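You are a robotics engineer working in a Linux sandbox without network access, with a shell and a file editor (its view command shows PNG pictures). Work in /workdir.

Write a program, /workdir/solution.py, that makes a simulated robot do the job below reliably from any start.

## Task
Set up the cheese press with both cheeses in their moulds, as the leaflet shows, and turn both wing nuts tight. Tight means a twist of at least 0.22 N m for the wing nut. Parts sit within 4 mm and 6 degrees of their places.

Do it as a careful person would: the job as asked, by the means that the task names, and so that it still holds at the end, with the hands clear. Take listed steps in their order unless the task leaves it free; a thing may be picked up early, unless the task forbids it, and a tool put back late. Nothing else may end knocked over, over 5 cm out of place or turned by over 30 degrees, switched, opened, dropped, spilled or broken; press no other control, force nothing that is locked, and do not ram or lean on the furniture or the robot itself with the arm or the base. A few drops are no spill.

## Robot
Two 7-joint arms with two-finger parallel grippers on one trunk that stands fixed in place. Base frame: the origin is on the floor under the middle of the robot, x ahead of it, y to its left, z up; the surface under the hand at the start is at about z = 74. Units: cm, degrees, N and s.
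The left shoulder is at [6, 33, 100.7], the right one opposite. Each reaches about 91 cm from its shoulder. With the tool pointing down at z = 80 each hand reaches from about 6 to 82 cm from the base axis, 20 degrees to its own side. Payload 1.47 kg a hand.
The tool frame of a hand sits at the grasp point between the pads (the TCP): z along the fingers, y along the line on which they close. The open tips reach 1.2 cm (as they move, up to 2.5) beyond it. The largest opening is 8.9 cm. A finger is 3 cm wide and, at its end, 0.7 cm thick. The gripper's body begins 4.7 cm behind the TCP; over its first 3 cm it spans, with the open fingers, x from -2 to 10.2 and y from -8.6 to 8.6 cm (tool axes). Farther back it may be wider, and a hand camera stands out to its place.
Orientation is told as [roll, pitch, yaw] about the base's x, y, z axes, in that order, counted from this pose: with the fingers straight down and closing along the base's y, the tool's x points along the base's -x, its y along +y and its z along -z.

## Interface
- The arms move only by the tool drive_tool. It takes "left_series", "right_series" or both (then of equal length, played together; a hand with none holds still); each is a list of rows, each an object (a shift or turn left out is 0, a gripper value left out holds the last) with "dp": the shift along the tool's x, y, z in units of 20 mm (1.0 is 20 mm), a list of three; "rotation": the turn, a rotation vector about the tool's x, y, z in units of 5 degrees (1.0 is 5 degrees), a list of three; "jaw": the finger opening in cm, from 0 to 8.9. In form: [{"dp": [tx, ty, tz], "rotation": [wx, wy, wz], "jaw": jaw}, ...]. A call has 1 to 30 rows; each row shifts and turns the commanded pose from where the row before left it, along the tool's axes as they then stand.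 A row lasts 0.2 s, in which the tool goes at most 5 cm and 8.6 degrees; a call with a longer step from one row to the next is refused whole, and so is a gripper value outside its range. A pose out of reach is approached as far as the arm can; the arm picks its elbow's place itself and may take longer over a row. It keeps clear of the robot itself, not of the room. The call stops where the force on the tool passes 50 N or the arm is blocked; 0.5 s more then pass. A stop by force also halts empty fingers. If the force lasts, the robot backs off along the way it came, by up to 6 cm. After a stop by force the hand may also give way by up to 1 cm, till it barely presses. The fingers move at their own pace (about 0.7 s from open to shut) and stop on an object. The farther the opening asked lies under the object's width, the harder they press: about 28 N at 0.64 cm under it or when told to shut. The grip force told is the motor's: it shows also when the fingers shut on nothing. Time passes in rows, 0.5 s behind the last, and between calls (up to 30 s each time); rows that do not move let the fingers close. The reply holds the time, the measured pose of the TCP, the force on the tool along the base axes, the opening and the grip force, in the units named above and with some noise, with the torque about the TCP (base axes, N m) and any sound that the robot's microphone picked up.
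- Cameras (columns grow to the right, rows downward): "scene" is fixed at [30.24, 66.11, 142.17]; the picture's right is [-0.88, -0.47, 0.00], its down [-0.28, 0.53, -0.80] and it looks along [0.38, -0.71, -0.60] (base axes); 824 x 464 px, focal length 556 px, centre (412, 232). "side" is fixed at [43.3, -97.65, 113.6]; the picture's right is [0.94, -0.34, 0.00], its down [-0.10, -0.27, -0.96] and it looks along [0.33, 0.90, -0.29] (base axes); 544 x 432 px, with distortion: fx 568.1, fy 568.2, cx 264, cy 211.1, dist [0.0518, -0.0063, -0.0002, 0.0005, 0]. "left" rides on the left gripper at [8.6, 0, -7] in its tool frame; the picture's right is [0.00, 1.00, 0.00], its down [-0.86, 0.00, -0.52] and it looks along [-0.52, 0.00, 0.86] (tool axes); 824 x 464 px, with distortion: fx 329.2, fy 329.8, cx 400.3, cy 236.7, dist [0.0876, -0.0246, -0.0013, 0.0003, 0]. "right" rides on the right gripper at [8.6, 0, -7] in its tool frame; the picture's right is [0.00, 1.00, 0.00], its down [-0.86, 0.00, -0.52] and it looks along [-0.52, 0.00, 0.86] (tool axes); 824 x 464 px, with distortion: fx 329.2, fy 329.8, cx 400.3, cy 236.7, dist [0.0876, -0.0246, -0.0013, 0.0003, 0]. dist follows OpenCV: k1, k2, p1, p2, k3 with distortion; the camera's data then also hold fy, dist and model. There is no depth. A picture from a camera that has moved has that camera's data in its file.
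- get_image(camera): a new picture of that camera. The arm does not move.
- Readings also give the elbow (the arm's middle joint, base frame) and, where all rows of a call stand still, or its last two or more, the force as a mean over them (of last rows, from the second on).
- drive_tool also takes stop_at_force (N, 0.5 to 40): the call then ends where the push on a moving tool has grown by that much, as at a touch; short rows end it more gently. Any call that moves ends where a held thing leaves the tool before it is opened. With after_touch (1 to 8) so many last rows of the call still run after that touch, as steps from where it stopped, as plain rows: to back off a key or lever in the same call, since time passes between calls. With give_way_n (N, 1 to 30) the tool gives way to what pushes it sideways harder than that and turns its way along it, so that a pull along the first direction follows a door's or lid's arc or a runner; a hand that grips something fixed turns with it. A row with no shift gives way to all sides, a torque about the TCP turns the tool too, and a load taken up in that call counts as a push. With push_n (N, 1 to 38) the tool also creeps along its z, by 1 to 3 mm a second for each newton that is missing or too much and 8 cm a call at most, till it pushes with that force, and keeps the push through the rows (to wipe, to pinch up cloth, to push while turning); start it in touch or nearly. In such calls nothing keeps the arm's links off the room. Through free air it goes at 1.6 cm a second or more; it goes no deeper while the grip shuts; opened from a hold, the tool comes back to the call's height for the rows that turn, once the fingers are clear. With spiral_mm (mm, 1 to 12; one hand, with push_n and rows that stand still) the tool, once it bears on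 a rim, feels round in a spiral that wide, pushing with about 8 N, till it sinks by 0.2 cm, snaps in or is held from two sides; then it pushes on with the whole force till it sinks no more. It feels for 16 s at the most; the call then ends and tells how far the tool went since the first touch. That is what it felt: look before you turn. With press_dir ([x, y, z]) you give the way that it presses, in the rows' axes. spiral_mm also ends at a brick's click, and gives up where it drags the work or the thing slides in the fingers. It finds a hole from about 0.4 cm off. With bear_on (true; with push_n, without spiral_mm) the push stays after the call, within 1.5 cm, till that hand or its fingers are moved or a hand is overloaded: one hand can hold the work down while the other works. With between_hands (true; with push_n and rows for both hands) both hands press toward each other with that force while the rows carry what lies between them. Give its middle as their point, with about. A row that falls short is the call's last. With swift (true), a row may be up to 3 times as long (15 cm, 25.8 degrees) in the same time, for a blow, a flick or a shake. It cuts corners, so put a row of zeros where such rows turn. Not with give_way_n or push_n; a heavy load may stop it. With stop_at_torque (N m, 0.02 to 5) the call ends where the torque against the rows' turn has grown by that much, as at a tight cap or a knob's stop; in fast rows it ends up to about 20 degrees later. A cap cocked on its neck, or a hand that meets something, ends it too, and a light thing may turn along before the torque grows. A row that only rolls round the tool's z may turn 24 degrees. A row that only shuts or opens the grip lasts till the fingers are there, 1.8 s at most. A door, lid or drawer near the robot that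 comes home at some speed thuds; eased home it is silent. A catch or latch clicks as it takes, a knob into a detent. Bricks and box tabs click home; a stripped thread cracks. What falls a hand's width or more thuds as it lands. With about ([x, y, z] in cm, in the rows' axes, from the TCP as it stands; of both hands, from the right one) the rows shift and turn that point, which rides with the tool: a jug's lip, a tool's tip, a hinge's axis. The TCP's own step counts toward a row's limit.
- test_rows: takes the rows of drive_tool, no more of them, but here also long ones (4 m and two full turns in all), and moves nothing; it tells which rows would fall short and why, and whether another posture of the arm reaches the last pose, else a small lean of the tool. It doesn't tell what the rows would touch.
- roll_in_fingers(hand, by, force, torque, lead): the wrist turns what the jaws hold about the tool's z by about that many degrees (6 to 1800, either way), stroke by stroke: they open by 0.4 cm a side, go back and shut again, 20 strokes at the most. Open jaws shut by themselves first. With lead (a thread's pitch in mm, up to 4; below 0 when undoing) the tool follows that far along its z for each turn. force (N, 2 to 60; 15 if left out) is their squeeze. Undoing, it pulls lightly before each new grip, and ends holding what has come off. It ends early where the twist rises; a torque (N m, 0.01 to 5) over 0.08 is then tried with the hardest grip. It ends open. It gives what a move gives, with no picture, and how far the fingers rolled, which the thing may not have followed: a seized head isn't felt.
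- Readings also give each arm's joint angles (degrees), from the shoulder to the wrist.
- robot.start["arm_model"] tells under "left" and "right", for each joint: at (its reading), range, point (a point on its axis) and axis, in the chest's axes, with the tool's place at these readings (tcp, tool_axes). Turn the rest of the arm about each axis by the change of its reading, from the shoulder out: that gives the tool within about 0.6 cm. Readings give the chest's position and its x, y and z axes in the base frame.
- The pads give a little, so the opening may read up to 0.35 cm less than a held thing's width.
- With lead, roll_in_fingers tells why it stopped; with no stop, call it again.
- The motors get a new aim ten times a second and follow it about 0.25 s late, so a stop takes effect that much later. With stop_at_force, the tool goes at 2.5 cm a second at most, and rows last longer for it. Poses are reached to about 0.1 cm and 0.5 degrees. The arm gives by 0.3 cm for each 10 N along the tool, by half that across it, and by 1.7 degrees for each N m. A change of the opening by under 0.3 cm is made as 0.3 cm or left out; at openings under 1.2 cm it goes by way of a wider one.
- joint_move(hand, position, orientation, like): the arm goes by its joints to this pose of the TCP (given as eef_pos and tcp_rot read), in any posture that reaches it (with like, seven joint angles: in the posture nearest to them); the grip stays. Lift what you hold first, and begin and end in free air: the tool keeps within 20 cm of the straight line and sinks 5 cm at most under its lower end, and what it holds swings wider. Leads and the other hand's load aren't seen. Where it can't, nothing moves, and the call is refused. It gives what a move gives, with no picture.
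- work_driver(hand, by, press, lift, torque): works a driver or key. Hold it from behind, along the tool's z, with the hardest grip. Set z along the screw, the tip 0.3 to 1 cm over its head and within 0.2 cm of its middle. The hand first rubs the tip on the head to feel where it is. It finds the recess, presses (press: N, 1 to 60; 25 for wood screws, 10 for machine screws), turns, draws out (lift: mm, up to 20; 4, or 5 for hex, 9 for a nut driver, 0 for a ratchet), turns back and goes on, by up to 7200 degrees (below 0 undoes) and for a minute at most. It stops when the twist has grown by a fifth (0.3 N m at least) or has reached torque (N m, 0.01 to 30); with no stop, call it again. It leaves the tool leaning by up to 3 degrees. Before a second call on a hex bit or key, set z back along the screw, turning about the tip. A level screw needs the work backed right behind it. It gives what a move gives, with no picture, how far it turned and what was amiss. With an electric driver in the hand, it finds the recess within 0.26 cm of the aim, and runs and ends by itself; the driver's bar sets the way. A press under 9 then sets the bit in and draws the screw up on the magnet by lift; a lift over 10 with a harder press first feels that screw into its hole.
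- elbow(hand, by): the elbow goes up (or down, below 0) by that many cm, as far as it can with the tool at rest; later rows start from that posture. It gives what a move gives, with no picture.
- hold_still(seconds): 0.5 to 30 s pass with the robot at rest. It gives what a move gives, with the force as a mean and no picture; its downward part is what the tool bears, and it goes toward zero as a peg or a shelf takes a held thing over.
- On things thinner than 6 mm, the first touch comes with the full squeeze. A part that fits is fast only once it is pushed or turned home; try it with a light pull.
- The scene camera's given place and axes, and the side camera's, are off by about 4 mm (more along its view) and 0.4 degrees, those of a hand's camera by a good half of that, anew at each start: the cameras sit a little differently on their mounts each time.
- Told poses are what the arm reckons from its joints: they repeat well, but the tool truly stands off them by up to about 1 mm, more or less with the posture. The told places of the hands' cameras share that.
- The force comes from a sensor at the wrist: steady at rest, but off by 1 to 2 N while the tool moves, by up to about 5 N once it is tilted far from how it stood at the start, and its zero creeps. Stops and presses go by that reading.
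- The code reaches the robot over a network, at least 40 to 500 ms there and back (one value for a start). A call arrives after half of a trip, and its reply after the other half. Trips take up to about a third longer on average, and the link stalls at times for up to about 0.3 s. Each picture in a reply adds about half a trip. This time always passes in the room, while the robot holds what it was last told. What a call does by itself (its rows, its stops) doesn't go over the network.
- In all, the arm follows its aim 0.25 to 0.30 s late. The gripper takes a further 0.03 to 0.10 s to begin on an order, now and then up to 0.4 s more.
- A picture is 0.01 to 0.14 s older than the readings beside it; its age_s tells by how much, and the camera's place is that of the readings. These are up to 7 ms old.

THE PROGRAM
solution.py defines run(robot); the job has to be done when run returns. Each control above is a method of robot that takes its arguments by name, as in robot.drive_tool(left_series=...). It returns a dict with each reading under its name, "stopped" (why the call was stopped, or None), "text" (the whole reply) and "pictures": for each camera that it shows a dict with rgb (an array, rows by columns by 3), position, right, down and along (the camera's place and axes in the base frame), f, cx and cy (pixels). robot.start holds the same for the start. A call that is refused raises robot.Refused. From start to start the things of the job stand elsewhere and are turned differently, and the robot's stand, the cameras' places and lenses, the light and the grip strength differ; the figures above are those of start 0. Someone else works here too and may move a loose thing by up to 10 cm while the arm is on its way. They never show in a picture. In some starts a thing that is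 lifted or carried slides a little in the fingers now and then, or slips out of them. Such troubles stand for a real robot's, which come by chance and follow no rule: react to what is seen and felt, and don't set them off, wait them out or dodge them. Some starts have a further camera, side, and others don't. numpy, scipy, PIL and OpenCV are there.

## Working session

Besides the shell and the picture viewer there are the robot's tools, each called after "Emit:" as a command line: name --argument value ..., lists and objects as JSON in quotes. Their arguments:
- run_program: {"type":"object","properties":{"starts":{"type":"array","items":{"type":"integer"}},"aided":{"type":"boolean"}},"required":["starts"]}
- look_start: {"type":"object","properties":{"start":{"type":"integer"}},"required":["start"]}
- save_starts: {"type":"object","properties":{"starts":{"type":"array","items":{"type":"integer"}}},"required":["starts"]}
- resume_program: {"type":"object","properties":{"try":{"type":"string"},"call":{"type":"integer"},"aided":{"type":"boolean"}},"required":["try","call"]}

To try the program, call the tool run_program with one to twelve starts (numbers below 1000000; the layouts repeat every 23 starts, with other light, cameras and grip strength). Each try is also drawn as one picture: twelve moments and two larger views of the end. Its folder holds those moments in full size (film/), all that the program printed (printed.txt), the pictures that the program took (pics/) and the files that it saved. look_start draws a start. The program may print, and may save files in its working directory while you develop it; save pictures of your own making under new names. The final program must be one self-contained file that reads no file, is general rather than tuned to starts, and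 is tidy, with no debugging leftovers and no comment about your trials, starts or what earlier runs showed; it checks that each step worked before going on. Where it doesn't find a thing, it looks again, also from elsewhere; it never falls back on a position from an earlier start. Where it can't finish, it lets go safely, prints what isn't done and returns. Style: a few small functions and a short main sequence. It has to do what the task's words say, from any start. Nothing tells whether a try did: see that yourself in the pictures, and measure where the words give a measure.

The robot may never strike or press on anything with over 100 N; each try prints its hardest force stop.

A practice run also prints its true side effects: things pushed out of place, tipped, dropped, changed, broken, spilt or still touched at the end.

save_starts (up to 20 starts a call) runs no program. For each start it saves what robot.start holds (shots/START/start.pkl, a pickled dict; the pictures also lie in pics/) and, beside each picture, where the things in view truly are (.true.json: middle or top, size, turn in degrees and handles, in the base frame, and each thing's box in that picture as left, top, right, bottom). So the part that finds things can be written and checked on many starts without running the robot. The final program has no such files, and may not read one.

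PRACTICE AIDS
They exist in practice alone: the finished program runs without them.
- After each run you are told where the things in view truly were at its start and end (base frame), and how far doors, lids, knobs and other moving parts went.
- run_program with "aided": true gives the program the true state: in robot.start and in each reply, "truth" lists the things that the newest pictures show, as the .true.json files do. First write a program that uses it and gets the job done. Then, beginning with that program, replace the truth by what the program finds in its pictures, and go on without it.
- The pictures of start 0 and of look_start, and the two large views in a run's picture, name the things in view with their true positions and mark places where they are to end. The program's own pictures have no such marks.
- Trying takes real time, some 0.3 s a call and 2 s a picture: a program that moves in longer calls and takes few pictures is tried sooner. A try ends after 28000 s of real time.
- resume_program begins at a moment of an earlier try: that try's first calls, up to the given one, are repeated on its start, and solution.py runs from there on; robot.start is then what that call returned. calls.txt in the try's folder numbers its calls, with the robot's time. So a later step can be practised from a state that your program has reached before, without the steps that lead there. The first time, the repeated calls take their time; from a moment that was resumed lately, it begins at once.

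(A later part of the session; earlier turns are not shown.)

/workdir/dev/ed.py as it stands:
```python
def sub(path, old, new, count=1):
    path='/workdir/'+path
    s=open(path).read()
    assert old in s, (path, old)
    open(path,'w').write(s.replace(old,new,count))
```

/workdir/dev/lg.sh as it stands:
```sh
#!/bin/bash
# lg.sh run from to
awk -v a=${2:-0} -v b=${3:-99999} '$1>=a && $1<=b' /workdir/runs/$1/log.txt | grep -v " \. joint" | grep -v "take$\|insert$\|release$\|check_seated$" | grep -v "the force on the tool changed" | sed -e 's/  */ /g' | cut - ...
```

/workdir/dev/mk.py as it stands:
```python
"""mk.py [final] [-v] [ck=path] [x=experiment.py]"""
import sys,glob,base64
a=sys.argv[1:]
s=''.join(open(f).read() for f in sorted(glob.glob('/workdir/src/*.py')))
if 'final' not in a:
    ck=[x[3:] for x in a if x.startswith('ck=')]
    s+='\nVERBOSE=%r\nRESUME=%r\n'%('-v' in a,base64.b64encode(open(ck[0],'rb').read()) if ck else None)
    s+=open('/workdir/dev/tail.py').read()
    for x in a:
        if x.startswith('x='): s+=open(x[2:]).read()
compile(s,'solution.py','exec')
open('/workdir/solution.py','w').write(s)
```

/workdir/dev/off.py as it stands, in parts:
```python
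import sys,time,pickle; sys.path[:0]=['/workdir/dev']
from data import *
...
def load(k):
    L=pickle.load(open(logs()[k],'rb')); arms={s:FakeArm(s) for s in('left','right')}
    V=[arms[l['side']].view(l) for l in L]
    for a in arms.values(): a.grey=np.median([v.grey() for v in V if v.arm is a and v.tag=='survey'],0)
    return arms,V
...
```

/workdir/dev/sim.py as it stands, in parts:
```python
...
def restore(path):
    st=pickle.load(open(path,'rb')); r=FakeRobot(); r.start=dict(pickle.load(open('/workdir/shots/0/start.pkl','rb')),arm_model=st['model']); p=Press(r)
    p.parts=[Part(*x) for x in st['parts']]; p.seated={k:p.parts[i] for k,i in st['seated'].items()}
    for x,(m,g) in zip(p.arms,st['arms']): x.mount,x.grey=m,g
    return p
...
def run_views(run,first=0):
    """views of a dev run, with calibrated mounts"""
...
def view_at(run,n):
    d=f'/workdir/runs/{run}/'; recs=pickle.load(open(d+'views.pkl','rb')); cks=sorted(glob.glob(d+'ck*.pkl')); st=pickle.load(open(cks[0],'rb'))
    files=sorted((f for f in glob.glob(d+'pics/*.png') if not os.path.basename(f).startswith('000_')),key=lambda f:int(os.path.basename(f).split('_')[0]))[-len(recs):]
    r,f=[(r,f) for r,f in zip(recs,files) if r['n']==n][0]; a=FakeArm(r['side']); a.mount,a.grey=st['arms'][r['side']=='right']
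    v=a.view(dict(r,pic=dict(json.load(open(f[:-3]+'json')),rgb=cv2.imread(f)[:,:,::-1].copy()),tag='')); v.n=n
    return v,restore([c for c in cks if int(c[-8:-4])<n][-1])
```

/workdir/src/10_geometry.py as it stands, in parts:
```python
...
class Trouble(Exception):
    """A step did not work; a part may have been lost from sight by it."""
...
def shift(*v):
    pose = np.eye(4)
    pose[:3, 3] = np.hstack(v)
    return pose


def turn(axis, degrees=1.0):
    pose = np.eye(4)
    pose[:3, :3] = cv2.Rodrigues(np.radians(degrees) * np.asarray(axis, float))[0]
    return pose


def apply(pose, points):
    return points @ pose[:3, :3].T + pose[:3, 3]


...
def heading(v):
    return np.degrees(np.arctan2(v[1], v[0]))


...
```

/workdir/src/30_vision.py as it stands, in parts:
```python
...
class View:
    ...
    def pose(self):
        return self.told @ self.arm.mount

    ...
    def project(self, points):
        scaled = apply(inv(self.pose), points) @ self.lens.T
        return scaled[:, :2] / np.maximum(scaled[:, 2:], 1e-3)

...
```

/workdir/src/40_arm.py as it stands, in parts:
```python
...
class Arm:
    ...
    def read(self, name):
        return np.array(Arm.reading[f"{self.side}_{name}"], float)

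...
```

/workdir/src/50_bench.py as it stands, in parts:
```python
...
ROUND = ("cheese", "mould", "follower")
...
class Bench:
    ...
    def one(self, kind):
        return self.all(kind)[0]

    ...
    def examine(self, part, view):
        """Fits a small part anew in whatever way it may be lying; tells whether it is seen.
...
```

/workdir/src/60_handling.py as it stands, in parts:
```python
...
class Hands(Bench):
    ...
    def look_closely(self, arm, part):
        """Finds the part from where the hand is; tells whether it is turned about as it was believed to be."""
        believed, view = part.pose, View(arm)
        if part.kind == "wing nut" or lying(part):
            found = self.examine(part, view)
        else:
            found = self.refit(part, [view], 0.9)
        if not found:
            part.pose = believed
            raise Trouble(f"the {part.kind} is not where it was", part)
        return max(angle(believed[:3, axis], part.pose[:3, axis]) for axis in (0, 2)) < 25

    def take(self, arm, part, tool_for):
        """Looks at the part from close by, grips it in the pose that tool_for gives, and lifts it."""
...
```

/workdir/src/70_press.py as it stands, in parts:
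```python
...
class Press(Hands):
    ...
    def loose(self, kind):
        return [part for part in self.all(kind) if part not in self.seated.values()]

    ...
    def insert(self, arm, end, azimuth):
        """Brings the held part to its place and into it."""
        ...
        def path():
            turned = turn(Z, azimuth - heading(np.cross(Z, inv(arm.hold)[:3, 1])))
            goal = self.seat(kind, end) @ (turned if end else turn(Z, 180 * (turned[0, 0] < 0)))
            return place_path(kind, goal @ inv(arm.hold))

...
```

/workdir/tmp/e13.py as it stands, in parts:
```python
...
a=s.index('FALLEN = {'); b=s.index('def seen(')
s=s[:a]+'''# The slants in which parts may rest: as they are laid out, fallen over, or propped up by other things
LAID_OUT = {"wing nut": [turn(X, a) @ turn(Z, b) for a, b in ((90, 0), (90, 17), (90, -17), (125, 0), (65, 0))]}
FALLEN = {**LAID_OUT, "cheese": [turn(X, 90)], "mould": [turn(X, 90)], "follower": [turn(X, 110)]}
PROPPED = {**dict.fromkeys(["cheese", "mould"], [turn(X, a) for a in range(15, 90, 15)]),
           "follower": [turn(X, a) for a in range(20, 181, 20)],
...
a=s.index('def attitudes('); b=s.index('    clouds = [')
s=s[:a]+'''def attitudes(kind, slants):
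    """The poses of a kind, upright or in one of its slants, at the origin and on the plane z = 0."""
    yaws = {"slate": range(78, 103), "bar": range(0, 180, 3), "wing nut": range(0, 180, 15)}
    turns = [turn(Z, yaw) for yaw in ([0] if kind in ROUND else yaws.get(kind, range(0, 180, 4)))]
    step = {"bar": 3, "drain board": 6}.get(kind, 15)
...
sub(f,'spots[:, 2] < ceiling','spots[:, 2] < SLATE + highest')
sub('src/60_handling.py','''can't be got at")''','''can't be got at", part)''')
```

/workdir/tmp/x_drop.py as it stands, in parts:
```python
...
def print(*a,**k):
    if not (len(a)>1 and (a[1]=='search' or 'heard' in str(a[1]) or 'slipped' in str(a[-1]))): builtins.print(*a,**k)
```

```bash
cd /workdir; cat > tmp/e1.py <<'E'
import sys; sys.path.insert(0,'/workdir/dev')
from ed import sub
sub('src/60_handling.py','''            raise Trouble(f"the {part.kind} is not where it was", part)
        return max(''','''            raise Trouble(f"the {part.kind} is not where it was", part)
        if part.kind in ROUND:      # it has no front
            part.pose = part.pose @ turn(Z, heading(believed[:3, 0] @ part.pose[:3, :3]))
        return max(''')
E
python3 tmp/e1.py; export OMP_NUM_THREADS=1; cat dev/off.py | head -40; cat > tmp/t_flip.py <<'E'
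exec(open('/workdir/dev/sim.py').read())
v,p=view_at('030_start2',278); m=p.loose('mould')[0]
m.pose=shift(52.37,37.49,77.8)@turn(Z,90)@turn(X,-90)
print(m.pose[:3,2],m.middle)
print(p.examine(m,v),m.at,m.pose[:3,2],m.support)
v,_=view_at('030_start2',284)
print(p.examine(m,v),m.at,m.pose[:3,2],m.support)
E
python3 tmp/t_flip.py
```

```text
import sys,time,pickle; sys.path[:0]=['/workdir/dev']
from data import *
import glob
for f in sorted(glob.glob('/workdir/src/[1-8]*.py')): exec(compile(open(f).read(),f,'exec'))
np.set_printoptions(suppress=True,linewidth=200,precision=2)
class FakeArm:
    def __init__(s,side): s.side=side; s.mount=np.eye(4); s.robot=s; s.load=None
    def get_image(s,camera): return {'pictures':{camera:s.rec['pic']}}
    def view(s,rec):
        s.rec=rec; s.pose=rec['tool']; s.gap=rec['gap']; v=View(s); v.rec=rec; v.tag=rec['tag']; return v
def load(k):
    L=pickle.load(open(logs()[k],'rb')); arms={s:FakeArm(s) for s in('left','right')}
    V=[arms[l['side']].view(l) for l in L]
    for a in arms.values(): a.grey=np.median([v.grey() for v in V if v.arm is a and v.tag=='survey'],0)
    return arms,V
MID={'bed':7.55,'drain board':1.9,'mould':2.8,'cheese':1.8,'follower':2.4,'bar':.8,'wing nut':1.2,'slate':.45}
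def err(part,truth):
    T=[t for t in truth if NAMES.get(t['name'])==part.kind]
    if not T: return None
    c=apply(part.pose,Z*MID[part.kind]); t=min(T,key=lambda t:norm(c-t['centre']))
    dy=(heading(part.pose[:3,0])-t['yaw']+90)%180-90 if part.kind not in('cheese','mould','follower') else 0
    return np.r_[c-t['centre'],dy,part.tilt-t['tilt']]
def draw(v,parts,scale=1):
    im=cv2.resize(v.rgb[:,:,::-1].clip(0,255).astype(np.uint8),None,fx=scale,fy=scale,interpolation=cv2.INTER_CUBIC)
    for p in parts:
        P,n,m,w=v.trace(p,parts,1)
        for (a,b),mm,ww in zip((v.project(P)+.5)*scale-.5,m,w): cv2.circle(im,(int(round(a)),int(round(b))),1 if scale>1.5 else 0,(0,255,0) if abs(mm)<1 and ww>.3 else (0,0,255),-1)
    return im
[-1.  0.  0.] [49.57 37.49 77.8 ]
True [52.37 37.49 77.87] [-1.   -0.   -0.02] 0.90384614
True [52.44 37.5  77.88] [-1.    0.   -0.02] 0.68095416
```

```bash
cd /workdir; python3 dev/mk.py; tail -5 solution.py
```

```text
        Bench.survey=survey
    try: (EXPERIMENT if 'EXPERIMENT' in globals() else final_run)(robot)
    except Exception: print(traceback.format_exc()[-500:]); log(traceback.format_exc())
    pickle.dump(VIEWS,open('views.pkl','wb'))
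    print('calls',Proxy.n,'sim',Arm.reading['time'],'real %.0f'%(time.time()-t0))
```

Emit:
run_program --starts '[210,211,212,214,215,216,217,218,220,221]' --aided true

```text
start 210: the program ran to its end; ended at 994 s after 470 calls; force stops 0; side effects: none; picture: runs/031_start210/film.png
truly, at the start (base frame, cm): press bed middle [62.2, -10.4, 82.4], turned -92.0 degrees; drain board middle [45.4, -3.7, 76.8], turned -155.0 degrees; cheese mould middle [69.8, 10.6, 77.7], turned 77.0 degrees; small round cheese middle [61.5, 8.0, 76.7], turned 90.0 degrees; follower middle [69.3, -30.3, 77.3], turned -71.0 degrees; cheese mould middle [78.2, 22.3, 77.4], turned 149.0 degrees; small round cheese middle [61.0, 19.9, 76.7], turned 76.0 degrees; follower middle [57.5, -30.3, 77.3], turned -92.0 degrees; press bar middle [63.5, -46.9, 75.7], turned -32.0 degrees; wing nut middle [52.7, 13.7, 75.8], turned -122.0 degrees; wing nut middle [49.8, -31.5, 75.8], turned 102.0 degrees; cheese press parts board middle [58.7, -10.3, 74.4], turned -92.0 degrees
truly, at the end (base frame, cm): press bed middle [62.2, -10.4, 82.4], turned -92.0 degrees; drain board middle [62.2, -10.5, 79.5], turned 88.0 degrees; cheese mould middle [62.1, -15.3, 81.4], turned 20.0 degrees; small round cheese middle [62.4, -5.7, 80.4], turned 143.0 degrees; follower middle [62.1, -15.3, 84.6], turned -87.0 degrees; cheese mould middle [62.2, -5.7, 81.4], turned -153.0 degrees; small round cheese middle [62.0, -15.3, 80.4], turned 59.0 degrees; follower middle [62.1, -5.7, 84.6], turned -80.0 degrees; press bar middle [62.3, -10.4, 87.8], turned 88.0 degrees; wing nut middle [62.6, 1.2, 89.8], turned 110.0 degrees; wing nut middle [61.8, -22.0, 89.8], turned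 -86.0 degrees; sponge middle [53.5, -75.5, 89.6]
calls 470 sim 993.9 real 1345

start 211: the program ran to its end; ended at 1131 s after 530 calls; force stops 0; side effects: none; picture: runs/031_start211/film.png
truly, at the start (base frame, cm): press bed middle [62.7, -9.8, 82.4], turned -89.0 degrees; drain board middle [45.0, -5.5, 76.8], turned 17.0 degrees; cheese mould middle [67.2, 10.0, 77.7], turned -56.0 degrees; small round cheese middle [58.4, 10.8, 76.7], turned -73.0 degrees; follower middle [70.1, -29.8, 77.3], turned -35.0 degrees; cheese mould middle [75.1, 21.4, 77.7], turned -95.0 degrees; small round cheese middle [66.8, 28.2, 76.7], turned 14.0 degrees; follower middle [59.1, -29.9, 77.3], turned -89.0 degrees; press bar middle [59.0, -49.0, 75.7], turned 134.0 degrees; wing nut middle [46.4, 17.4, 75.8], turned -147.0 degrees; wing nut middle [40.7, -33.2, 74.9], turned -148.0 degrees; cheese press parts board middle [59.2, -9.8, 74.4], turned -89.0 degrees
truly, at the end (base frame, cm): press bed middle [62.7, -9.8, 82.4], turned -89.0 degrees; drain board middle [62.7, -9.8, 79.5], turned -89.0 degrees; cheese mould middle [62.8, -14.6, 81.4], turned -83.0 degrees; small round cheese middle [62.9, -14.6, 80.4], turned -26.0 degrees; follower middle [62.8, -14.6, 84.6], turned -48.0 degrees; cheese mould middle [62.6, -5.0, 81.4], turned -36.0 degrees; small round cheese middle [62.7, -5.0, 80.4], turned -1.0 degrees; follower middle [62.7, -5.0, 84.6], turned -74.0 degrees; press bar middle [62.8, -9.8, 87.8], turned -89.0 degrees; wing nut middle [62.5, 1.8, 89.8], turned 119.0 degrees; wing nut middle [62.9, -21.4, 89.8], turned -76.0 degrees; sponge middle [53.5, -75.5, 89.6]
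97 trouble take the mould is not where it was
97 search mould
calls 530 sim 1131.0 real 1476

start 212: the program ran to its end; ended at 1123 s after 522 calls; force stops 0; side effects: none; picture: runs/031_start212/film.png
truly, at the start (base frame, cm): press bed middle [69.0, 0.5, 82.4], turned -90.0 degrees; drain board middle [48.1, 19.3, 76.8], turned 9.0 degrees; cheese mould middle [72.9, 20.5, 77.7], turned 52.0 degrees; small round cheese middle [63.6, 19.8, 76.7], turned -19.0 degrees; follower middle [75.1, -18.1, 77.3], turned 46.0 degrees; cheese mould middle [80.8, 29.6, 77.7], turned -19.0 degrees; small round cheese middle [64.0, 31.0, 76.7], turned -90.0 degrees; follower middle [65.0, -19.5, 77.3], turned -90.0 degrees; press bar middle [69.9, -38.2, 75.7], turned -81.0 degrees; wing nut middle [58.6, 38.3, 75.8], turned 18.0 degrees; wing nut middle [55.3, -23.1, 75.8], turned -45.0 degrees
truly, at the end (base frame, cm): press bed middle [69.0, 0.5, 82.4], turned -90.0 degrees; drain board middle [69.0, 0.6, 79.5], turned 90.0 degrees; cheese mould middle [69.0, -4.3, 81.4], turned 9.0 degrees; small round cheese middle [69.1, 5.4, 80.4], turned 23.0 degrees; follower middle [69.0, -4.2, 84.6], turned 15.0 degrees; cheese mould middle [69.1, 5.4, 81.4], turned 36.0 degrees; small round cheese middle [69.1, -4.2, 80.4], turned -59.0 degrees; follower middle [69.1, 5.4, 84.6], turned -77.0 degrees; press bar middle [69.0, 0.5, 87.8], turned 90.0 degrees; wing nut middle [69.0, 12.1, 89.8], turned -43.0 degrees; wing nut middle [69.0, -11.1, 89.8], turned 81.0 degrees; sponge middle [58.5, -65.5, 89.6]
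216 heard: thud
216 trouble set_down the wing nut slipped in the fingers
217 trouble set_down the wing nut slipped out of the fingers
217 search wing nut
327 trouble take the wing nut is not where it was
327 search wing nut
calls 522 sim 1122.5 real 1437

start 214: the program ran to its end; ended at 1117 s after 501 calls; force stops 0; side effects: none; picture: runs/031_start214/film.png
truly, at the start (base frame, cm): press bed middle [64.0, 0.5, 82.4], turned -90.0 degrees; drain board middle [45.3, 0.4, 76.8], turned 37.0 degrees; cheese mould middle [69.5, 21.5, 77.7], turned -90.0 degrees; small round cheese middle [59.8, 18.8, 76.7], turned 29.0 degrees; follower middle [69.5, -19.5, 77.3], turned -90.0 degrees; cheese mould middle [76.5, 34.0, 77.7], turned 71.0 degrees; small round cheese middle [61.5, 33.1, 76.7], turned -128.0 degrees; follower middle [60.0, -19.5, 77.3], turned -90.0 degrees; press bar middle [61.9, -28.3, 75.7], turned 9.0 degrees; wing nut middle [52.6, 25.5, 75.8], turned -164.0 degrees; wing nut middle [40.4, -12.9, 74.9], turned -179.0 degrees; cheese press parts board middle [60.5, 0.5, 74.4], turned -90.0 degrees
truly, at the end (base frame, cm): press bed middle [64.0, 0.5, 82.4], turned -90.0 degrees; drain board middle [64.1, 0.5, 79.5], turned -90.0 degrees; cheese mould middle [64.2, -4.3, 81.4], turned 178.0 degrees; small round cheese middle [64.1, 5.3, 80.4], turned 89.0 degrees; follower middle [64.3, -4.2, 84.6], turned -105.0 degrees; cheese mould middle [64.2, 5.3, 81.4], turned 128.0 degrees; small round cheese middle [64.2, -4.2, 80.4], turned -154.0 degrees; follower middle [64.2, 5.3, 84.6], turned -76.0 degrees; press bar middle [64.1, 0.6, 87.8], turned 90.0 degrees; wing nut middle [64.0, 12.1, 89.8],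 turned 135.0 degrees; wing nut middle [64.0, -11.1, 89.8], turned 86.0 degrees; sponge middle [53.5, -65.5, 89.6]; coffee bean beaker middle [39.0, -75.0, 92.0], turned 90.0 degrees
97 trouble take the mould is not where it was
97 search mould
calls 501 sim 1117.3 real 1464

start 215: the program ran to its end; ended at 1030 s after 461 calls; force stops 0; side effects: none; picture: runs/031_start215/film.png
truly, at the start (base frame, cm): press bed middle [63.1, 4.0, 82.4], turned -91.0 degrees; drain board middle [45.6, 5.3, 76.8], turned -2.0 degrees; cheese mould middle [73.0, 25.1, 77.7], turned 2.0 degrees; small round cheese middle [57.8, 23.9, 76.7], turned 89.0 degrees; follower middle [68.4, -16.1, 77.3], turned -91.0 degrees; cheese mould middle [69.3, 40.3, 77.7], turned 98.0 degrees; small round cheese middle [60.1, 40.5, 76.7], turned -144.0 degrees; follower middle [60.9, -16.5, 77.3], turned -87.0 degrees; press bar middle [59.8, -33.6, 75.7], turned 150.0 degrees; wing nut middle [53.7, 40.4, 75.8], turned -117.0 degrees; wing nut middle [54.6, -13.4, 75.8], turned -3.0 degrees; cheese press parts board middle [59.6, 4.0, 74.4], turned -91.0 degrees
truly, at the end (base frame, cm): press bed middle [63.1, 4.0, 82.4], turned -91.0 degrees; drain board middle [63.2, 3.9, 79.5], turned 89.0 degrees; cheese mould middle [63.3, 8.7, 81.4], turned 61.0 degrees; small round cheese middle [63.3, -0.9, 80.4], turned 134.0 degrees; follower middle [63.3, -0.9, 84.6], turned -108.0 degrees; cheese mould middle [63.2, -0.9, 81.4], turned 4.0 degrees; small round cheese middle [63.3, 8.7, 80.4], turned -115.0 degrees; follower middle [63.4, 8.8, 84.6], turned -72.0 degrees; press bar middle [63.2, 3.9, 87.8], turned -91.0 degrees; wing nut middle [63.3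, 15.6, 89.8], turned 155.0 degrees; wing nut middle [63.0, -7.6, 89.8], turned 99.0 degrees; sponge middle [53.5, -60.5, 89.6]; coffee bean beaker middle [39.0, -70.0, 92.0], turned 90.0 degrees
calls 461 sim 1029.7 real 1376

start 216: the program ran to its end; ended at 1182 s after 537 calls; force stops 0; side effects: none; picture: runs/031_start216/film.png
truly, at the start (base frame, cm): press bed middle [63.6, -8.9, 82.4], turned -89.0 degrees; drain board middle [46.4, -10.2, 76.8], turned 72.0 degrees; cheese mould middle [65.9, 9.5, 77.7], turned -172.0 degrees; small round cheese middle [58.3, 12.0, 76.7], turned -89.0 degrees; follower middle [69.3, -28.9, 77.3], turned -89.0 degrees; cheese mould middle [74.6, 22.1, 77.7], turned 178.0 degrees; small round cheese middle [57.6, 27.6, 76.7], turned 98.0 degrees; follower middle [59.8, -29.0, 77.3], turned -89.0 degrees; press bar middle [61.7, -43.1, 75.7], turned 173.0 degrees; wing nut middle [40.3, 14.9, 74.9], turned 179.0 degrees; wing nut middle [45.3, -24.2, 75.8], turned -112.0 degrees; cheese press parts board middle [60.1, -9.0, 74.4], turned -89.0 degrees
truly, at the end (base frame, cm): press bed middle [63.5, -8.9, 82.4], turned -89.0 degrees; drain board middle [63.6, -8.9, 79.5], turned 91.0 degrees; cheese mould middle [63.7, -13.8, 81.4], turned -178.0 degrees; small round cheese middle [63.6, -4.1, 80.4], turned -42.0 degrees; follower middle [63.7, -13.9, 84.6], turned -102.0 degrees; cheese mould middle [63.5, -4.1, 81.4], turned -122.0 degrees; small round cheese middle [63.8, -13.7, 80.4], turned 148.0 degrees; follower middle [63.5, -4.2, 84.6], turned -72.0 degrees; press bar middle [63.6, -9.0, 87.8], turned -90.0 degrees; wing nut middle [63.4, 2.6, 89.8], turned 134.0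 degrees; wing nut middle [63.7, -20.6, 89.8], turned 94.0 degrees; sponge middle [53.5, -75.5, 89.6]
60 trouble insert the cheese slipped out of the fingers
60 search cheese
77 trouble insert the cheese slipped out of the fingers
77 search cheese
272 trouble take the wing nut slipped out of the fingers
272 search wing nut
calls 537 sim 1182.1 real 1574

start 217: the program ran to its end; ended at 1157 s after 504 calls; force stops 0; side effects: none; picture: runs/031_start217/film.png
truly, at the start (base frame, cm): press bed middle [63.1, -0.2, 82.4], turned -90.0 degrees; drain board middle [47.8, 27.3, 76.8], turned -79.0 degrees; cheese mould middle [68.5, 20.9, 77.7], turned -90.0 degrees; small round cheese middle [58.0, 20.8, 76.7], turned -90.0 degrees; follower middle [71.1, -18.6, 77.3], turned -62.0 degrees; cheese mould middle [74.0, 38.3, 77.7], turned -68.0 degrees; small round cheese middle [65.8, 35.1, 76.7], turned 178.0 degrees; follower middle [59.2, -20.2, 77.3], turned -90.0 degrees; press bar middle [64.3, -34.5, 75.7], turned -163.0 degrees; wing nut middle [41.3, -9.7, 74.9], turned 135.0 degrees; wing nut middle [42.7, -22.0, 75.8], turned -31.0 degrees; cheese press parts board middle [59.6, -0.2, 74.4], turned -90.0 degrees
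truly, at the end (base frame, cm): press bed middle [63.1, -0.1, 82.4], turned -90.0 degrees; drain board middle [63.1, -0.2, 79.5], turned -90.0 degrees; cheese mould middle [63.2, -4.9, 81.4], turned -134.0 degrees; small round cheese middle [63.2, -4.9, 80.4], turned -116.0 degrees; follower middle [63.2, -4.9, 84.6], turned -76.0 degrees; cheese mould middle [63.1, 4.6, 81.4], turned -11.0 degrees; small round cheese middle [63.2, 4.6, 80.4], turned 149.0 degrees; follower middle [63.2, 4.6, 84.6], turned -61.0 degrees; press bar middle [63.1, -0.2, 87.8], turned -90.0 degrees; wing nut middle [63.0, 11.5, 89.8], turned 156.0 degrees; wing nut middle [63.1, -11.7, 89.8], turned 74.0 degrees; sponge middle [53.5, -65.5, 89.6]; coffee bean beaker middle [39.0, -75.0, 92.0], turned 90.0 degrees
53 trouble take the cheese is not where it was
53 search cheese
calls 504 sim 1157.3 real 1439

start 218: the program ran to its end; ended at 1150 s after 469 calls; force stops 0; side effects: none; picture: runs/031_start218/film.png
truly, at the start (base frame, cm): press bed middle [61.1, -3.6, 82.4], turned -84.0 degrees; drain board middle [44.3, -6.5, 76.8], turned 120.0 degrees; cheese mould middle [72.7, 16.0, 77.7], turned 136.0 degrees; small round cheese middle [59.0, 16.5, 76.7], turned -90.0 degrees; follower middle [69.5, -24.5, 77.3], turned -90.0 degrees; cheese mould middle [75.5, 26.5, 77.7], turned -49.0 degrees; small round cheese middle [61.0, 32.3, 76.7], turned -54.0 degrees; follower middle [61.6, -25.4, 77.3], turned -160.0 degrees; press bar middle [67.1, -37.6, 75.7], turned 165.0 degrees; wing nut middle [45.6, 9.2, 75.8], turned -119.0 degrees; wing nut middle [46.3, -22.8, 75.8], turned -104.0 degrees; cheese press parts board middle [60.5,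 -4.5, 74.4], turned -90.0 degrees
truly, at the end (base frame, cm): press bed middle [61.1, -3.6, 82.4], turned -84.0 degrees; drain board middle [61.0, -3.6, 79.5], turned 96.0 degrees; cheese mould middle [61.7, -8.4, 81.4], turned 78.0 degrees; small round cheese middle [60.6, 1.2, 80.4], turned -40.0 degrees; follower middle [61.8, -8.4, 84.6], turned -84.0 degrees; cheese mould middle [60.6, 1.2, 81.4], turned 19.0 degrees; small round cheese middle [61.6, -8.4, 80.4], turned -19.0 degrees; follower middle [60.5, 1.2, 84.6], turned -139.0 degrees; press bar middle [61.2, -3.5, 87.8], turned -84.0 degrees; wing nut middle [59.8, 7.9, 89.8], turned 119.0 degrees; wing nut middle [62.4, -15.1, 89.8], turned -78.0 degrees; sponge middle [53.5, -70.5, 89.6]; coffee bean beaker middle [39.0, -80.0, 92.0], turned 90.0 degrees
calls 469 sim 1150.0 real 1477

start 220: the program ran to its end; ended at 1249 s after 519 calls; force stops 0; side effects: none; picture: runs/031_start220/film.png
truly, at the start (base frame, cm): press bed middle [69.0, 0.5, 82.4], turned -90.0 degrees; drain board middle [51.3, 6.5, 76.8], turned 89.0 degrees; cheese mould middle [74.5, 21.5, 77.7], turned -90.0 degrees; small round cheese middle [64.0, 21.5, 76.7], turned -90.0 degrees; follower middle [74.5, -19.5, 77.3], turned -90.0 degrees; cheese mould middle [72.7, 35.1, 77.7], turned -48.0 degrees; small round cheese middle [81.2, 37.1, 76.7], turned -2.0 degrees; follower middle [66.0, -18.1, 77.3], turned 175.0 degrees; press bar middle [74.1, -29.3, 75.7], turned -10.0 degrees; wing nut middle [46.3, 18.8, 74.9], turned -124.0 degrees; wing nut middle [53.4, -23.8, 75.8], turned 82.0 degrees; cheese press parts board middle [65.5, 0.5, 74.4], turned -90.0 degrees
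truly, at the end (base frame, cm): press bed middle [69.0, 0.5, 82.4], turned -90.0 degrees; drain board middle [68.9, 0.5, 79.5], turned 90.0 degrees; cheese mould middle [68.9, 5.4, 81.4], turned -17.0 degrees; small round cheese middle [69.0, -4.3, 80.4], turned -108.0 degrees; follower middle [69.0, -4.3, 84.6], turned -104.0 degrees; cheese mould middle [69.0, -4.3, 81.4], turned -119.0 degrees; small round cheese middle [68.9, 5.3, 80.4], turned 1.0 degrees; follower middle [68.9, 5.3, 84.6], turned -171.0 degrees; press bar middle [69.0, 0.5, 87.8], turned 90.0 degrees; wing nut middle [69.0, 12.1, 89.8], turned 114.0 degrees; wing nut middle [69.0, -11.1, 89.8], turned 92.0 degrees; sponge middle [58.5, -65.5, 89.6]; coffee bean beaker middle [44.0, -75.0, 92.0], turned 90.0 degrees
100 heard: thud
100 trouble insert the mould slipped out of the fingers
100 search mould
calls 519 sim 1249.2 real 1581

start 221: the program ran to its end; ended at 1487 s after 611 calls; force stops 0; side effects: none; picture: runs/031_start221/film.png
truly, at the start (base frame, cm): press bed middle [67.1, -3.4, 82.4], turned -103.0 degrees; drain board middle [43.8, -13.2, 76.8], turned 166.0 degrees; cheese mould middle [69.5, 16.5, 77.7], turned -90.0 degrees; small round cheese middle [59.0, 16.5, 76.7], turned -90.0 degrees; follower middle [69.5, -24.5, 77.3], turned -90.0 degrees; cheese mould middle [77.0, 30.2, 77.7], turned -142.0 degrees; small round cheese middle [61.4, 28.6, 76.7], turned -177.0 degrees; follower middle [58.3, -22.5, 77.3], turned 94.0 degrees; press bar middle [59.3, -42.6, 75.7], turned 103.0 degrees; wing nut middle [51.9, 2.8, 75.8], turned 148.0 degrees; wing nut middle [48.5, -2.8, 75.8], turned -179.0 degrees; cheese press parts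 board middle [60.5, -4.5, 74.4], turned -90.0 degrees; sponge middle [53.5, -70.5, 89.6]; cheese press leaflet middle [88.3, -1.9, 87.3], turned -90.0 degrees
truly, at the end (base frame, cm): press bed middle [67.1, -3.4, 82.4], turned -103.0 degrees; drain board middle [67.1, -3.3, 79.5], turned 77.0 degrees; cheese mould middle [66.1, -8.0, 81.4], turned -150.0 degrees; small round cheese middle [66.2, -8.0, 80.4], turned -58.0 degrees; follower middle [66.1, -8.1, 84.6], turned -116.0 degrees; cheese mould middle [68.1, 1.5, 81.4], turned -103.0 degrees; small round cheese middle [68.1, 1.6, 80.4], turned -158.0 degrees; follower middle [68.1, 1.6, 84.6], turned 94.0 degrees; press bar middle [67.1, -3.5, 87.8], turned -103.0 degrees; wing nut middle [69.7, 7.9, 89.8], turned 124.0 degrees; wing nut middle [64.5, -14.7, 89.8], turned -69.0 degrees; sponge middle [53.5, -70.5, 89.6]; coffee bean beaker middle [39.0, -80.0, 92.0], turned 90.0 degrees
125 heard: thud
125 trouble insert the mould slipped out of the fingers
125 search mould
202 trouble insert the mould does not go into its place
209 search bed
340 trouble take the wing nut slipped out of the fingers
340 search wing nut
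406 trouble take the wing nut slipped out of the fingers
406 search wing nut
calls 611 sim 1487.1 real 1886
```

```bash
cd /workdir; bash dev/lg.sh 031_start221 170 240 | cut -c1-220; cat dev/nuts.sh; bash dev/nuts.sh 031_start210 031_start212 031_start221 | cut -c1-200 | tail -40
```

```text
 171 428 feel left 0.07 mould [63.51 27.06 75.92] y114.6 t21.0 s0.73 err [-0.07 -0.03 -0.07] yaw 0.0 tilt 22
 173 432 plan ('left', array([63.51, 27.06, 74.9 ]), (25, 210, 330))
 179 449 refit mould [63.93 27.17 74.9 ] y116.5 t0.0 s0.90 err [-0.07 -0.13 0. ] yaw 0.0 tilt 0
 188 469 refit mould [65.33 -1.97 84.15] y-163.9 t0.0 s0.72 err [ 0.03 -0.07 0.65] yaw 0.0 tilt 1
 188 469 refit drain board [67.1 -3.47 77.6 ] y77.2 t0.0 s0.84 err [-0.1 -0.07 0. ] yaw 0.2 tilt 0
 188 469 refit cheese [68.2 1.21 78.6 ] y22.4 t0.0 s0.84 err [-0.1 -0.09 0. ] yaw 0.0 tilt 0
 192 482 feel left 1.15 mould [68.24 1.18 79.25] y-164.0 t0.1 s0.72 err [ 0.04 -0.12 0.55] yaw 0.0 tilt 1
 193 482 . drive l {'push_n': 8, 'spiral_mm': 4} [68.24, 1.63, 83.77] gap 5.72 26.8 F [-1.8, -1.6, 8.1] T [-0.03, 0.1, 0.01] time: 499.8
 196 504 refit mould [65.64 -1.43 84.16] y-165.4 t0.0 s0.70 err [-0.06 -0.03 0.56] yaw 0.0 tilt 0
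 196 504 refit drain board [66.97 -3.38 77.6 ] y77.1 t0.0 s0.78 err [-0.13 -0.08 0. ] yaw 0.1 tilt 0
 196 504 refit cheese [68.1 1.77 78.6 ] y21.9 t0.0 s0.83 err [-0.1 -0.13 0. ] yaw 0.0 tilt 0
 199 516 feel left 1.12 mould [68.07 1.45 79.22] y-164.9 t0.1 s0.70 err [-0.03 -0.05 0.62] yaw 0.0 tilt 0
 200 516 . drive l {'push_n': 8, 'spiral_mm': 4} [68.29, 1.62, 83.78] gap 5.72 27.4 F [2.5, -2.1, 5.2] T [-0.15, -0.02, -0.07] time: 533.6
 202 538 TROUBLE in insert the mould does not go into its place
 202 538 recover
 202 538 set_down
 207 553 feel left 0.61 mould [56.46 11.43 75.51] y154.4 t0.4 s0.70 err [-0.03 -0.08 0.61] yaw 0.0 tilt 0
 209 556 search bed
 217 573 refit bed [67.16 -3.44 74.9 ] y77.3 t0.0 s0.68 err [ 0.06 -0.04 0.05] yaw 0.3 tilt 0
 217 573 candidate bed [67.16 -3.44 74.9 ] y77.3 t0.0 s0.68 err [ 0.06 -0.04 0.05] yaw 0.3 tilt 0
 217 573 candidate bed [67.16 -3.44 74.9 ] y77.3 t0.0 s0.68 err [ 0.06 -0.04 0.05] yaw 0.3 tilt 0
 217 573 == mould 1
 217 573 plan ('left', array([56.46, 11.43, 74.9 ]), (25, 210, 330))
 223 594 refit mould [56.44 11.38 74.9 ] y155.4 t0.0 s0.92 err [-0.06 -0.12 0. ] yaw 0.0 tilt 0
 232 614 refit mould [65.53 -1.31 84.32] y-159.8 t0.0 s0.80 err [-0.07 -0.11 0.02] yaw 0.0 tilt 0
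 232 614 refit drain board [66.97 -3.39 77.6 ] y77.1 t0.0 s0.85 err [-0.03 -0.09 0. ] yaw 0.1 tilt 0
 232 614 refit cheese [68.02 1.57 78.6 ] y22.0 t0.0 s0.83 err [-0.08 -0.13 0. ] yaw 0.0 tilt 0
 236 628 feel left 0.51 mould [68.05 1.38 78.61] y-159.8 t0.1 s0.80 err [-0.05 -0.12 0.01] yaw 0.0 tilt 0
 239 631 refit mould [68.06 1.41 78.6 ] y-160.5 t0.0 s0.89 err [-0.04 -0.09 0. ] yaw 0.0 tilt 0
 239 631 refit drain board [67.02 -3.38 77.6 ] y77.3 t0.0 s0.84 err [ 0.02 -0.08 0. ] yaw 0.3 tilt 0
 239 631 == follower 1
 239 631 plan ('right', array([ 58.38, -22.56, 74.9 ]), (20, 30, 315))
#!/bin/bash
for r in "$@"; do echo -n "$r: "; grep " turned " runs/$r/log.txt | sed -E 's/.*np.(True|False)_?, np.float64\((-?[0-9.e-]+)\).*/\1 \2/; s/.*\((True|False), np.float64\((-?[0-9.e-]+)\).*/\1 \2/' | awk '{printf "%s%d ", substr($1,1,1), $2/0.125*360}'; grep " stroke " runs/$r/log.txt | tail -2 | sed -E 's/.*stroke (.) z ([0-9.]+).*/\1\2/' | tr '\n' ' '; grep " stroke " runs/$r/log.txt | tail -1 | sed -E 's/.*\[\(([0-9.]+), [-0-9.]+\), \(([0-9.]+).*/\1 \2/'; done
031_start210: F2035 T2053 T134 T5 l89.80 r89.84 89.8 89.8
031_start212: F2026 T2053 T115 T4 l89.81 r89.84 89.8 89.8
031_start221: F2031 T2052 T129 T4 l89.80 r89.84 89.8 89.8
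```

```bash
cd /workdir; ls start0/pics; ls tmp | grep -i leaf; ls runs/031_start210/pics | head -20; ls runs/031_start210/film
```

```text
000_left.json
000_left.png
000_right.json
000_right.png
000_scene.json
000_scene.png
000_side.json
000_side.png
leaf.py
000_left.json
000_left.png
000_right.json
000_right.png
000_scene.json
000_scene.png
000_side.json
000_side.png
004_left.json
004_left.png
006_left.json
006_left.png
009_left.json
009_left.png
011_left.json
011_left.png
015_right.json
015_right.png
017_right.json
017_right.png
00_0s.png
01_26s.png
02_104s.png
03_138s.png
04_175s.png
05_250s.png
06_310s.png
07_432s.png
08_536s.png
09_665s.png
10_915s.png
11_994s.png
```

View /workdir/start0/pics/000_scene.png

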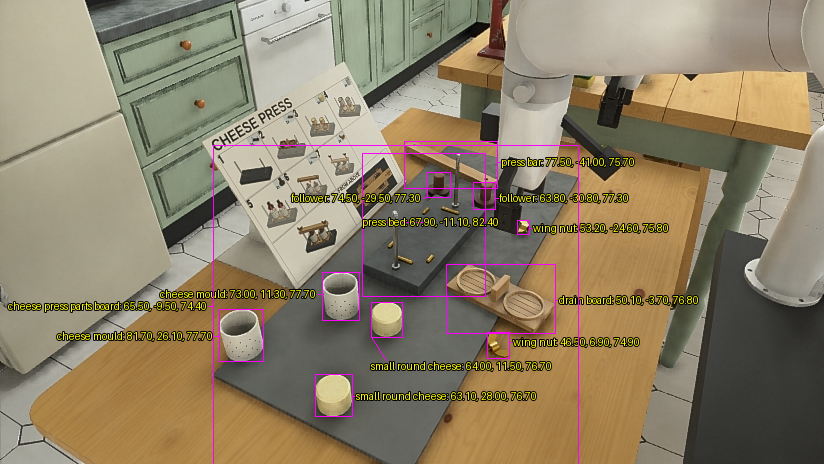

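```bash
cd /workdir; cat tmp/leaf.py | head -30; ls runs | head -20; ls runs/001_start0/pics 2>/dev/null | head -30; find . -iname "*leaf*" | head
```

```text
import sys; sys.path.insert(0,'tmp')
from cam import *
import json,glob,re
from scipy.optimize import least_squares
s=pickle.load(open('shots/0/start.pkl','rb')); p=s['pictures']['scene']
uv=np.array([[203,141],[346,62],[406,186],[296,288]],float)
def corners(x):
    cx,cy,z0,w,h,lean,yaw=x
    up=np.array([np.sin(np.radians(lean)),0,np.cos(np.radians(lean))])*h
    P=np.array([[0,w/2,0]+up,[0,-w/2,0]+up,[0,-w/2,0],[0,w/2,0]])
    return P@turn(Z,yaw).T+[cx,cy,z0]
f=lambda x: np.r_[(proj(p,corners(x))-uv).ravel(),(x[2]-74.5)*5]
r=least_squares(f,[84,-10,74.5,36,30,30,0]); print(r.x.round(1),r.fun.round(1))
lay=open('tmp/lay.txt').read().split('\n'); ims=[]
slates={};k=-1
for l in lay:
    if l[:1].isdigit(): k=int(l.split()[0])
    m=re.search(r'parts b \[(.*?)\] \[.*?\] (\S+)',l)
    if m: slates[k]=(eval(m.group(1)),float(m.group(2)))
slates[15]=((65.5,-9.5,74.4),-90); slates[19]=((64.4,5.3,74.4),-91)
for k in range(23):
    s=pickle.load(open(f'shots/{k}/start.pkl','rb')); q=s['pictures']['scene']; im=q['rgb'][:,:,::-1].copy()
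    c,y=slates[k]; x=r.x.copy(); x[0]+=c[0]-65.5; x[1]+=c[1]+9.5
    P=proj(q,corners(x)); cv2.polylines(im,[P.round().astype(np.int32)],True,(0,0,255),2)
    cv2.putText(im,str(k),(5,40),0,1.3,(0,0,255),3); ims.append(cv2.resize(im,None,fx=.48,fy=.48,interpolation=cv2.INTER_AREA))
ims.append(ims[0]*0)
cv2.imwrite('tmp/a.png',np.vstack([np.hstack(ims[i:i+4]) for i in range(0,24,4)]))
003_start0
004_start0
005_start0
006_start0
007_start0
008_start0
009_start1
009_start15
010_start10
010_start12
010_start14
010_start17
010_start19
010_start20
010_start21
010_start3
010_start4
010_start5
010_start6
011_start0
./tmp/leaf.py
```

```bash
cd /workdir; cat > tmp/leaf2.py <<'E'
exec(open('/workdir/dev/sim.py').read())
out=[]
for run in ['031_start210','031_start212','031_start217','031_start221']:
    p=restore(sorted(glob.glob(f'/workdir/runs/{run}/ck*.pkl'))[0]); sl=p.one('slate').pose
    C=apply(sl,np.array([[21,-32.5,27],[-21,-32.5,27],[-21,-17.7,0],[21,-17.7,0.]]))
    best=None
    for v in run_views(run):
        loc=apply(inv(v.pose),C)
        if (loc[:,2]<3).any(): continue
        uv=v.project(C); H=cv2.getPerspectiveTransform(np.float32([[0,0],[840,0],[840,620],[0,620]]),uv.astype(np.float32))
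        m=cv2.warpPerspective(v.valid,H,(840,620),flags=cv2.WARP_INVERSE_MAP)
        s=m.mean()**3*cv2.contourArea(uv.astype(np.float32))
        if best is None or s>best[0]: best=(s,cv2.warpPerspective(v.rgb[:,:,::-1].copy(),H,(840,620),flags=cv2.WARP_INVERSE_MAP|cv2.INTER_CUBIC),v.n,m.mean())
    print(run,best[2:]); out.append(best[1])
cv2.imwrite('tmp/a.png',np.vstack([np.hstack(out[:2]),np.hstack(out[2:])]))
E
OMP_NUM_THREADS=1 python3 tmp/leaf2.py
```

```text
031_start210 (22, np.float64(0.5158083717357911))
031_start212 (190, np.float64(0.3109043778801843))
031_start217 (22, np.float64(0.545071044546851))
031_start221 (296, np.float64(0.38642089093702))
```

View /workdir/tmp/a.png

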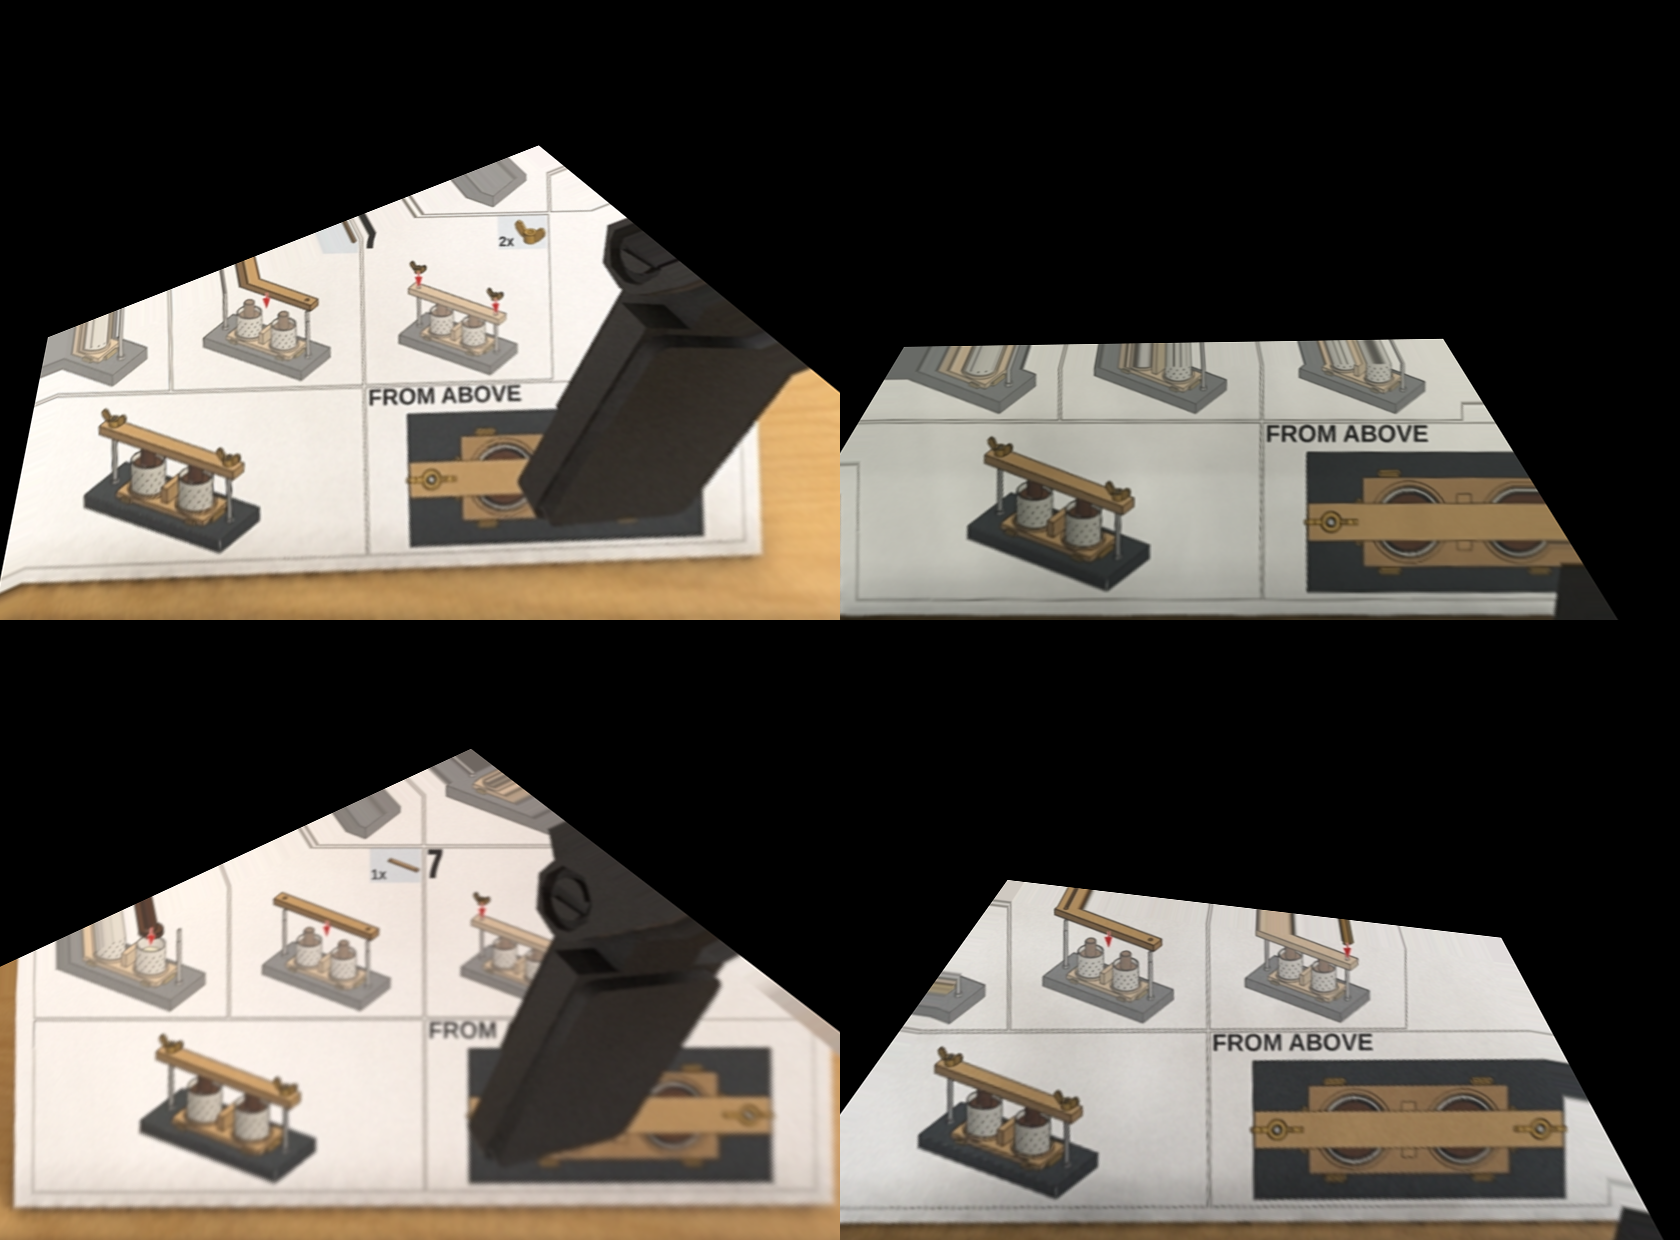

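```bash
cd /workdir; cat > tmp/leaf3.py <<'E'
import pickle,cv2,numpy as np
s=pickle.load(open('shots/0/start.pkl','rb')); im=s['pictures']['scene']['rgb'][:,:,::-1].copy()
uv=np.float32([[203,141],[346,62],[406,186],[296,288]])
H=cv2.getPerspectiveTransform(np.float32([[0,0],[1260,0],[1260,900],[0,900]]),uv)
cv2.imwrite('tmp/a.png',cv2.warpPerspective(im,H,(1260,620),flags=cv2.WARP_INVERSE_MAP|cv2.INTER_LANCZOS4))
E
python3 tmp/leaf3.py
```

```text
(no output)
```

View /workdir/tmp/a.png

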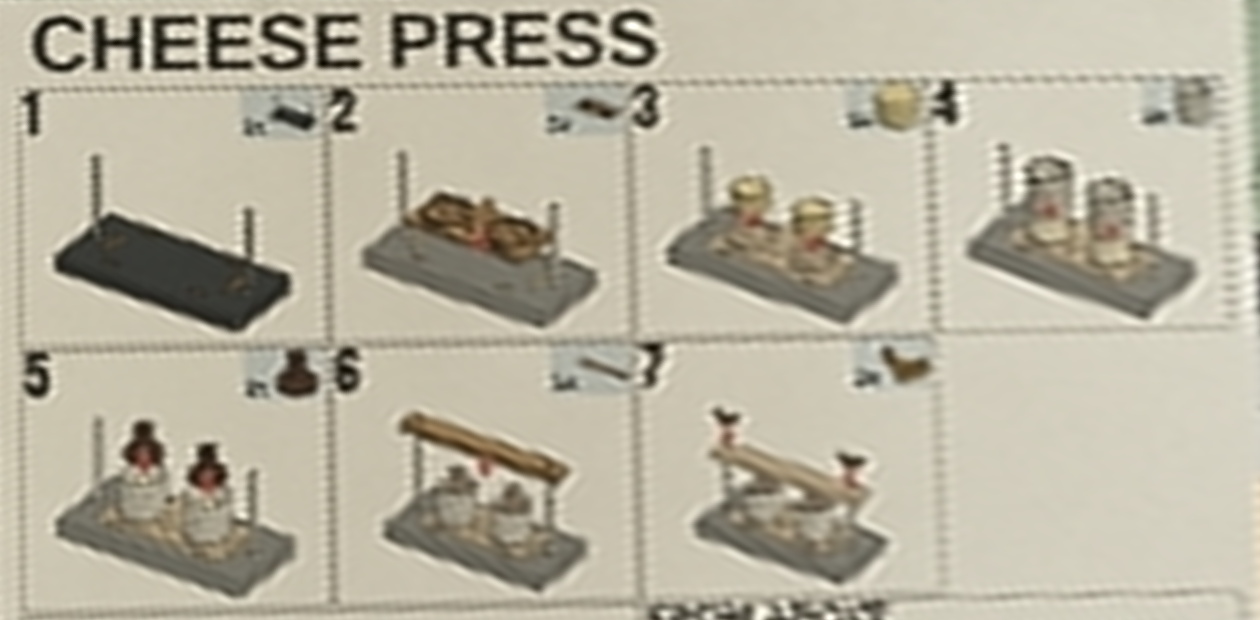

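```bash
cd /workdir; python3 dev/mk.py final; rm -rf tmp/bak/src_031; cp -r src tmp/bak/src_031; cp solution.py tmp/bak/final_031.py; wc -l solution.py; python3 -m pyflakes solution.py 2>&1 | head; grep -n "print(\|open(\|truth\|pickle\|import " solution.py; python3 - <<'E'
import ast,re
s=open('/workdir/solution.py').read(); t=ast.parse(s)
names=[n.name for n in ast.walk(t) if isinstance(n,(ast.FunctionDef,ast.ClassDef))]+[x.id for n in t.body if isinstance(n,ast.Assign) for tg in n.targets for x in ast.walk(tg) if isinstance(x,ast.Name)]
print('unused:',[n for n in names if len(re.findall(r'\b'+n+r'\b',s))<2])
print('longest:',sorted(((n.end_lineno-n.lineno+1,n.name) for n in ast.walk(t) if isinstance(n,ast.FunctionDef)),reverse=True)[:6])
E
```

```text
1449 solution.py
python3.13: No module named pyflakes
6:from dataclasses import dataclass
7:from functools import cache, partial
8:from itertools import product
10:import cv2
11:import numpy as np
12:from numpy.linalg import inv, norm
13:from scipy.spatial.transform import Rotation
1445:            print(f"Stopped because {trouble}. Not done: {', '.join(name for name, *_ in steps[index:])}.")
1449:            print(f"The {arm.side} hand is not clear because {trouble}.")
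unused: []
longest: [(35, 'fit'), (34, 'set_down'), (28, 'trace'), (28, 'shove'), (28, 'refit'), (26, 'match')]
```

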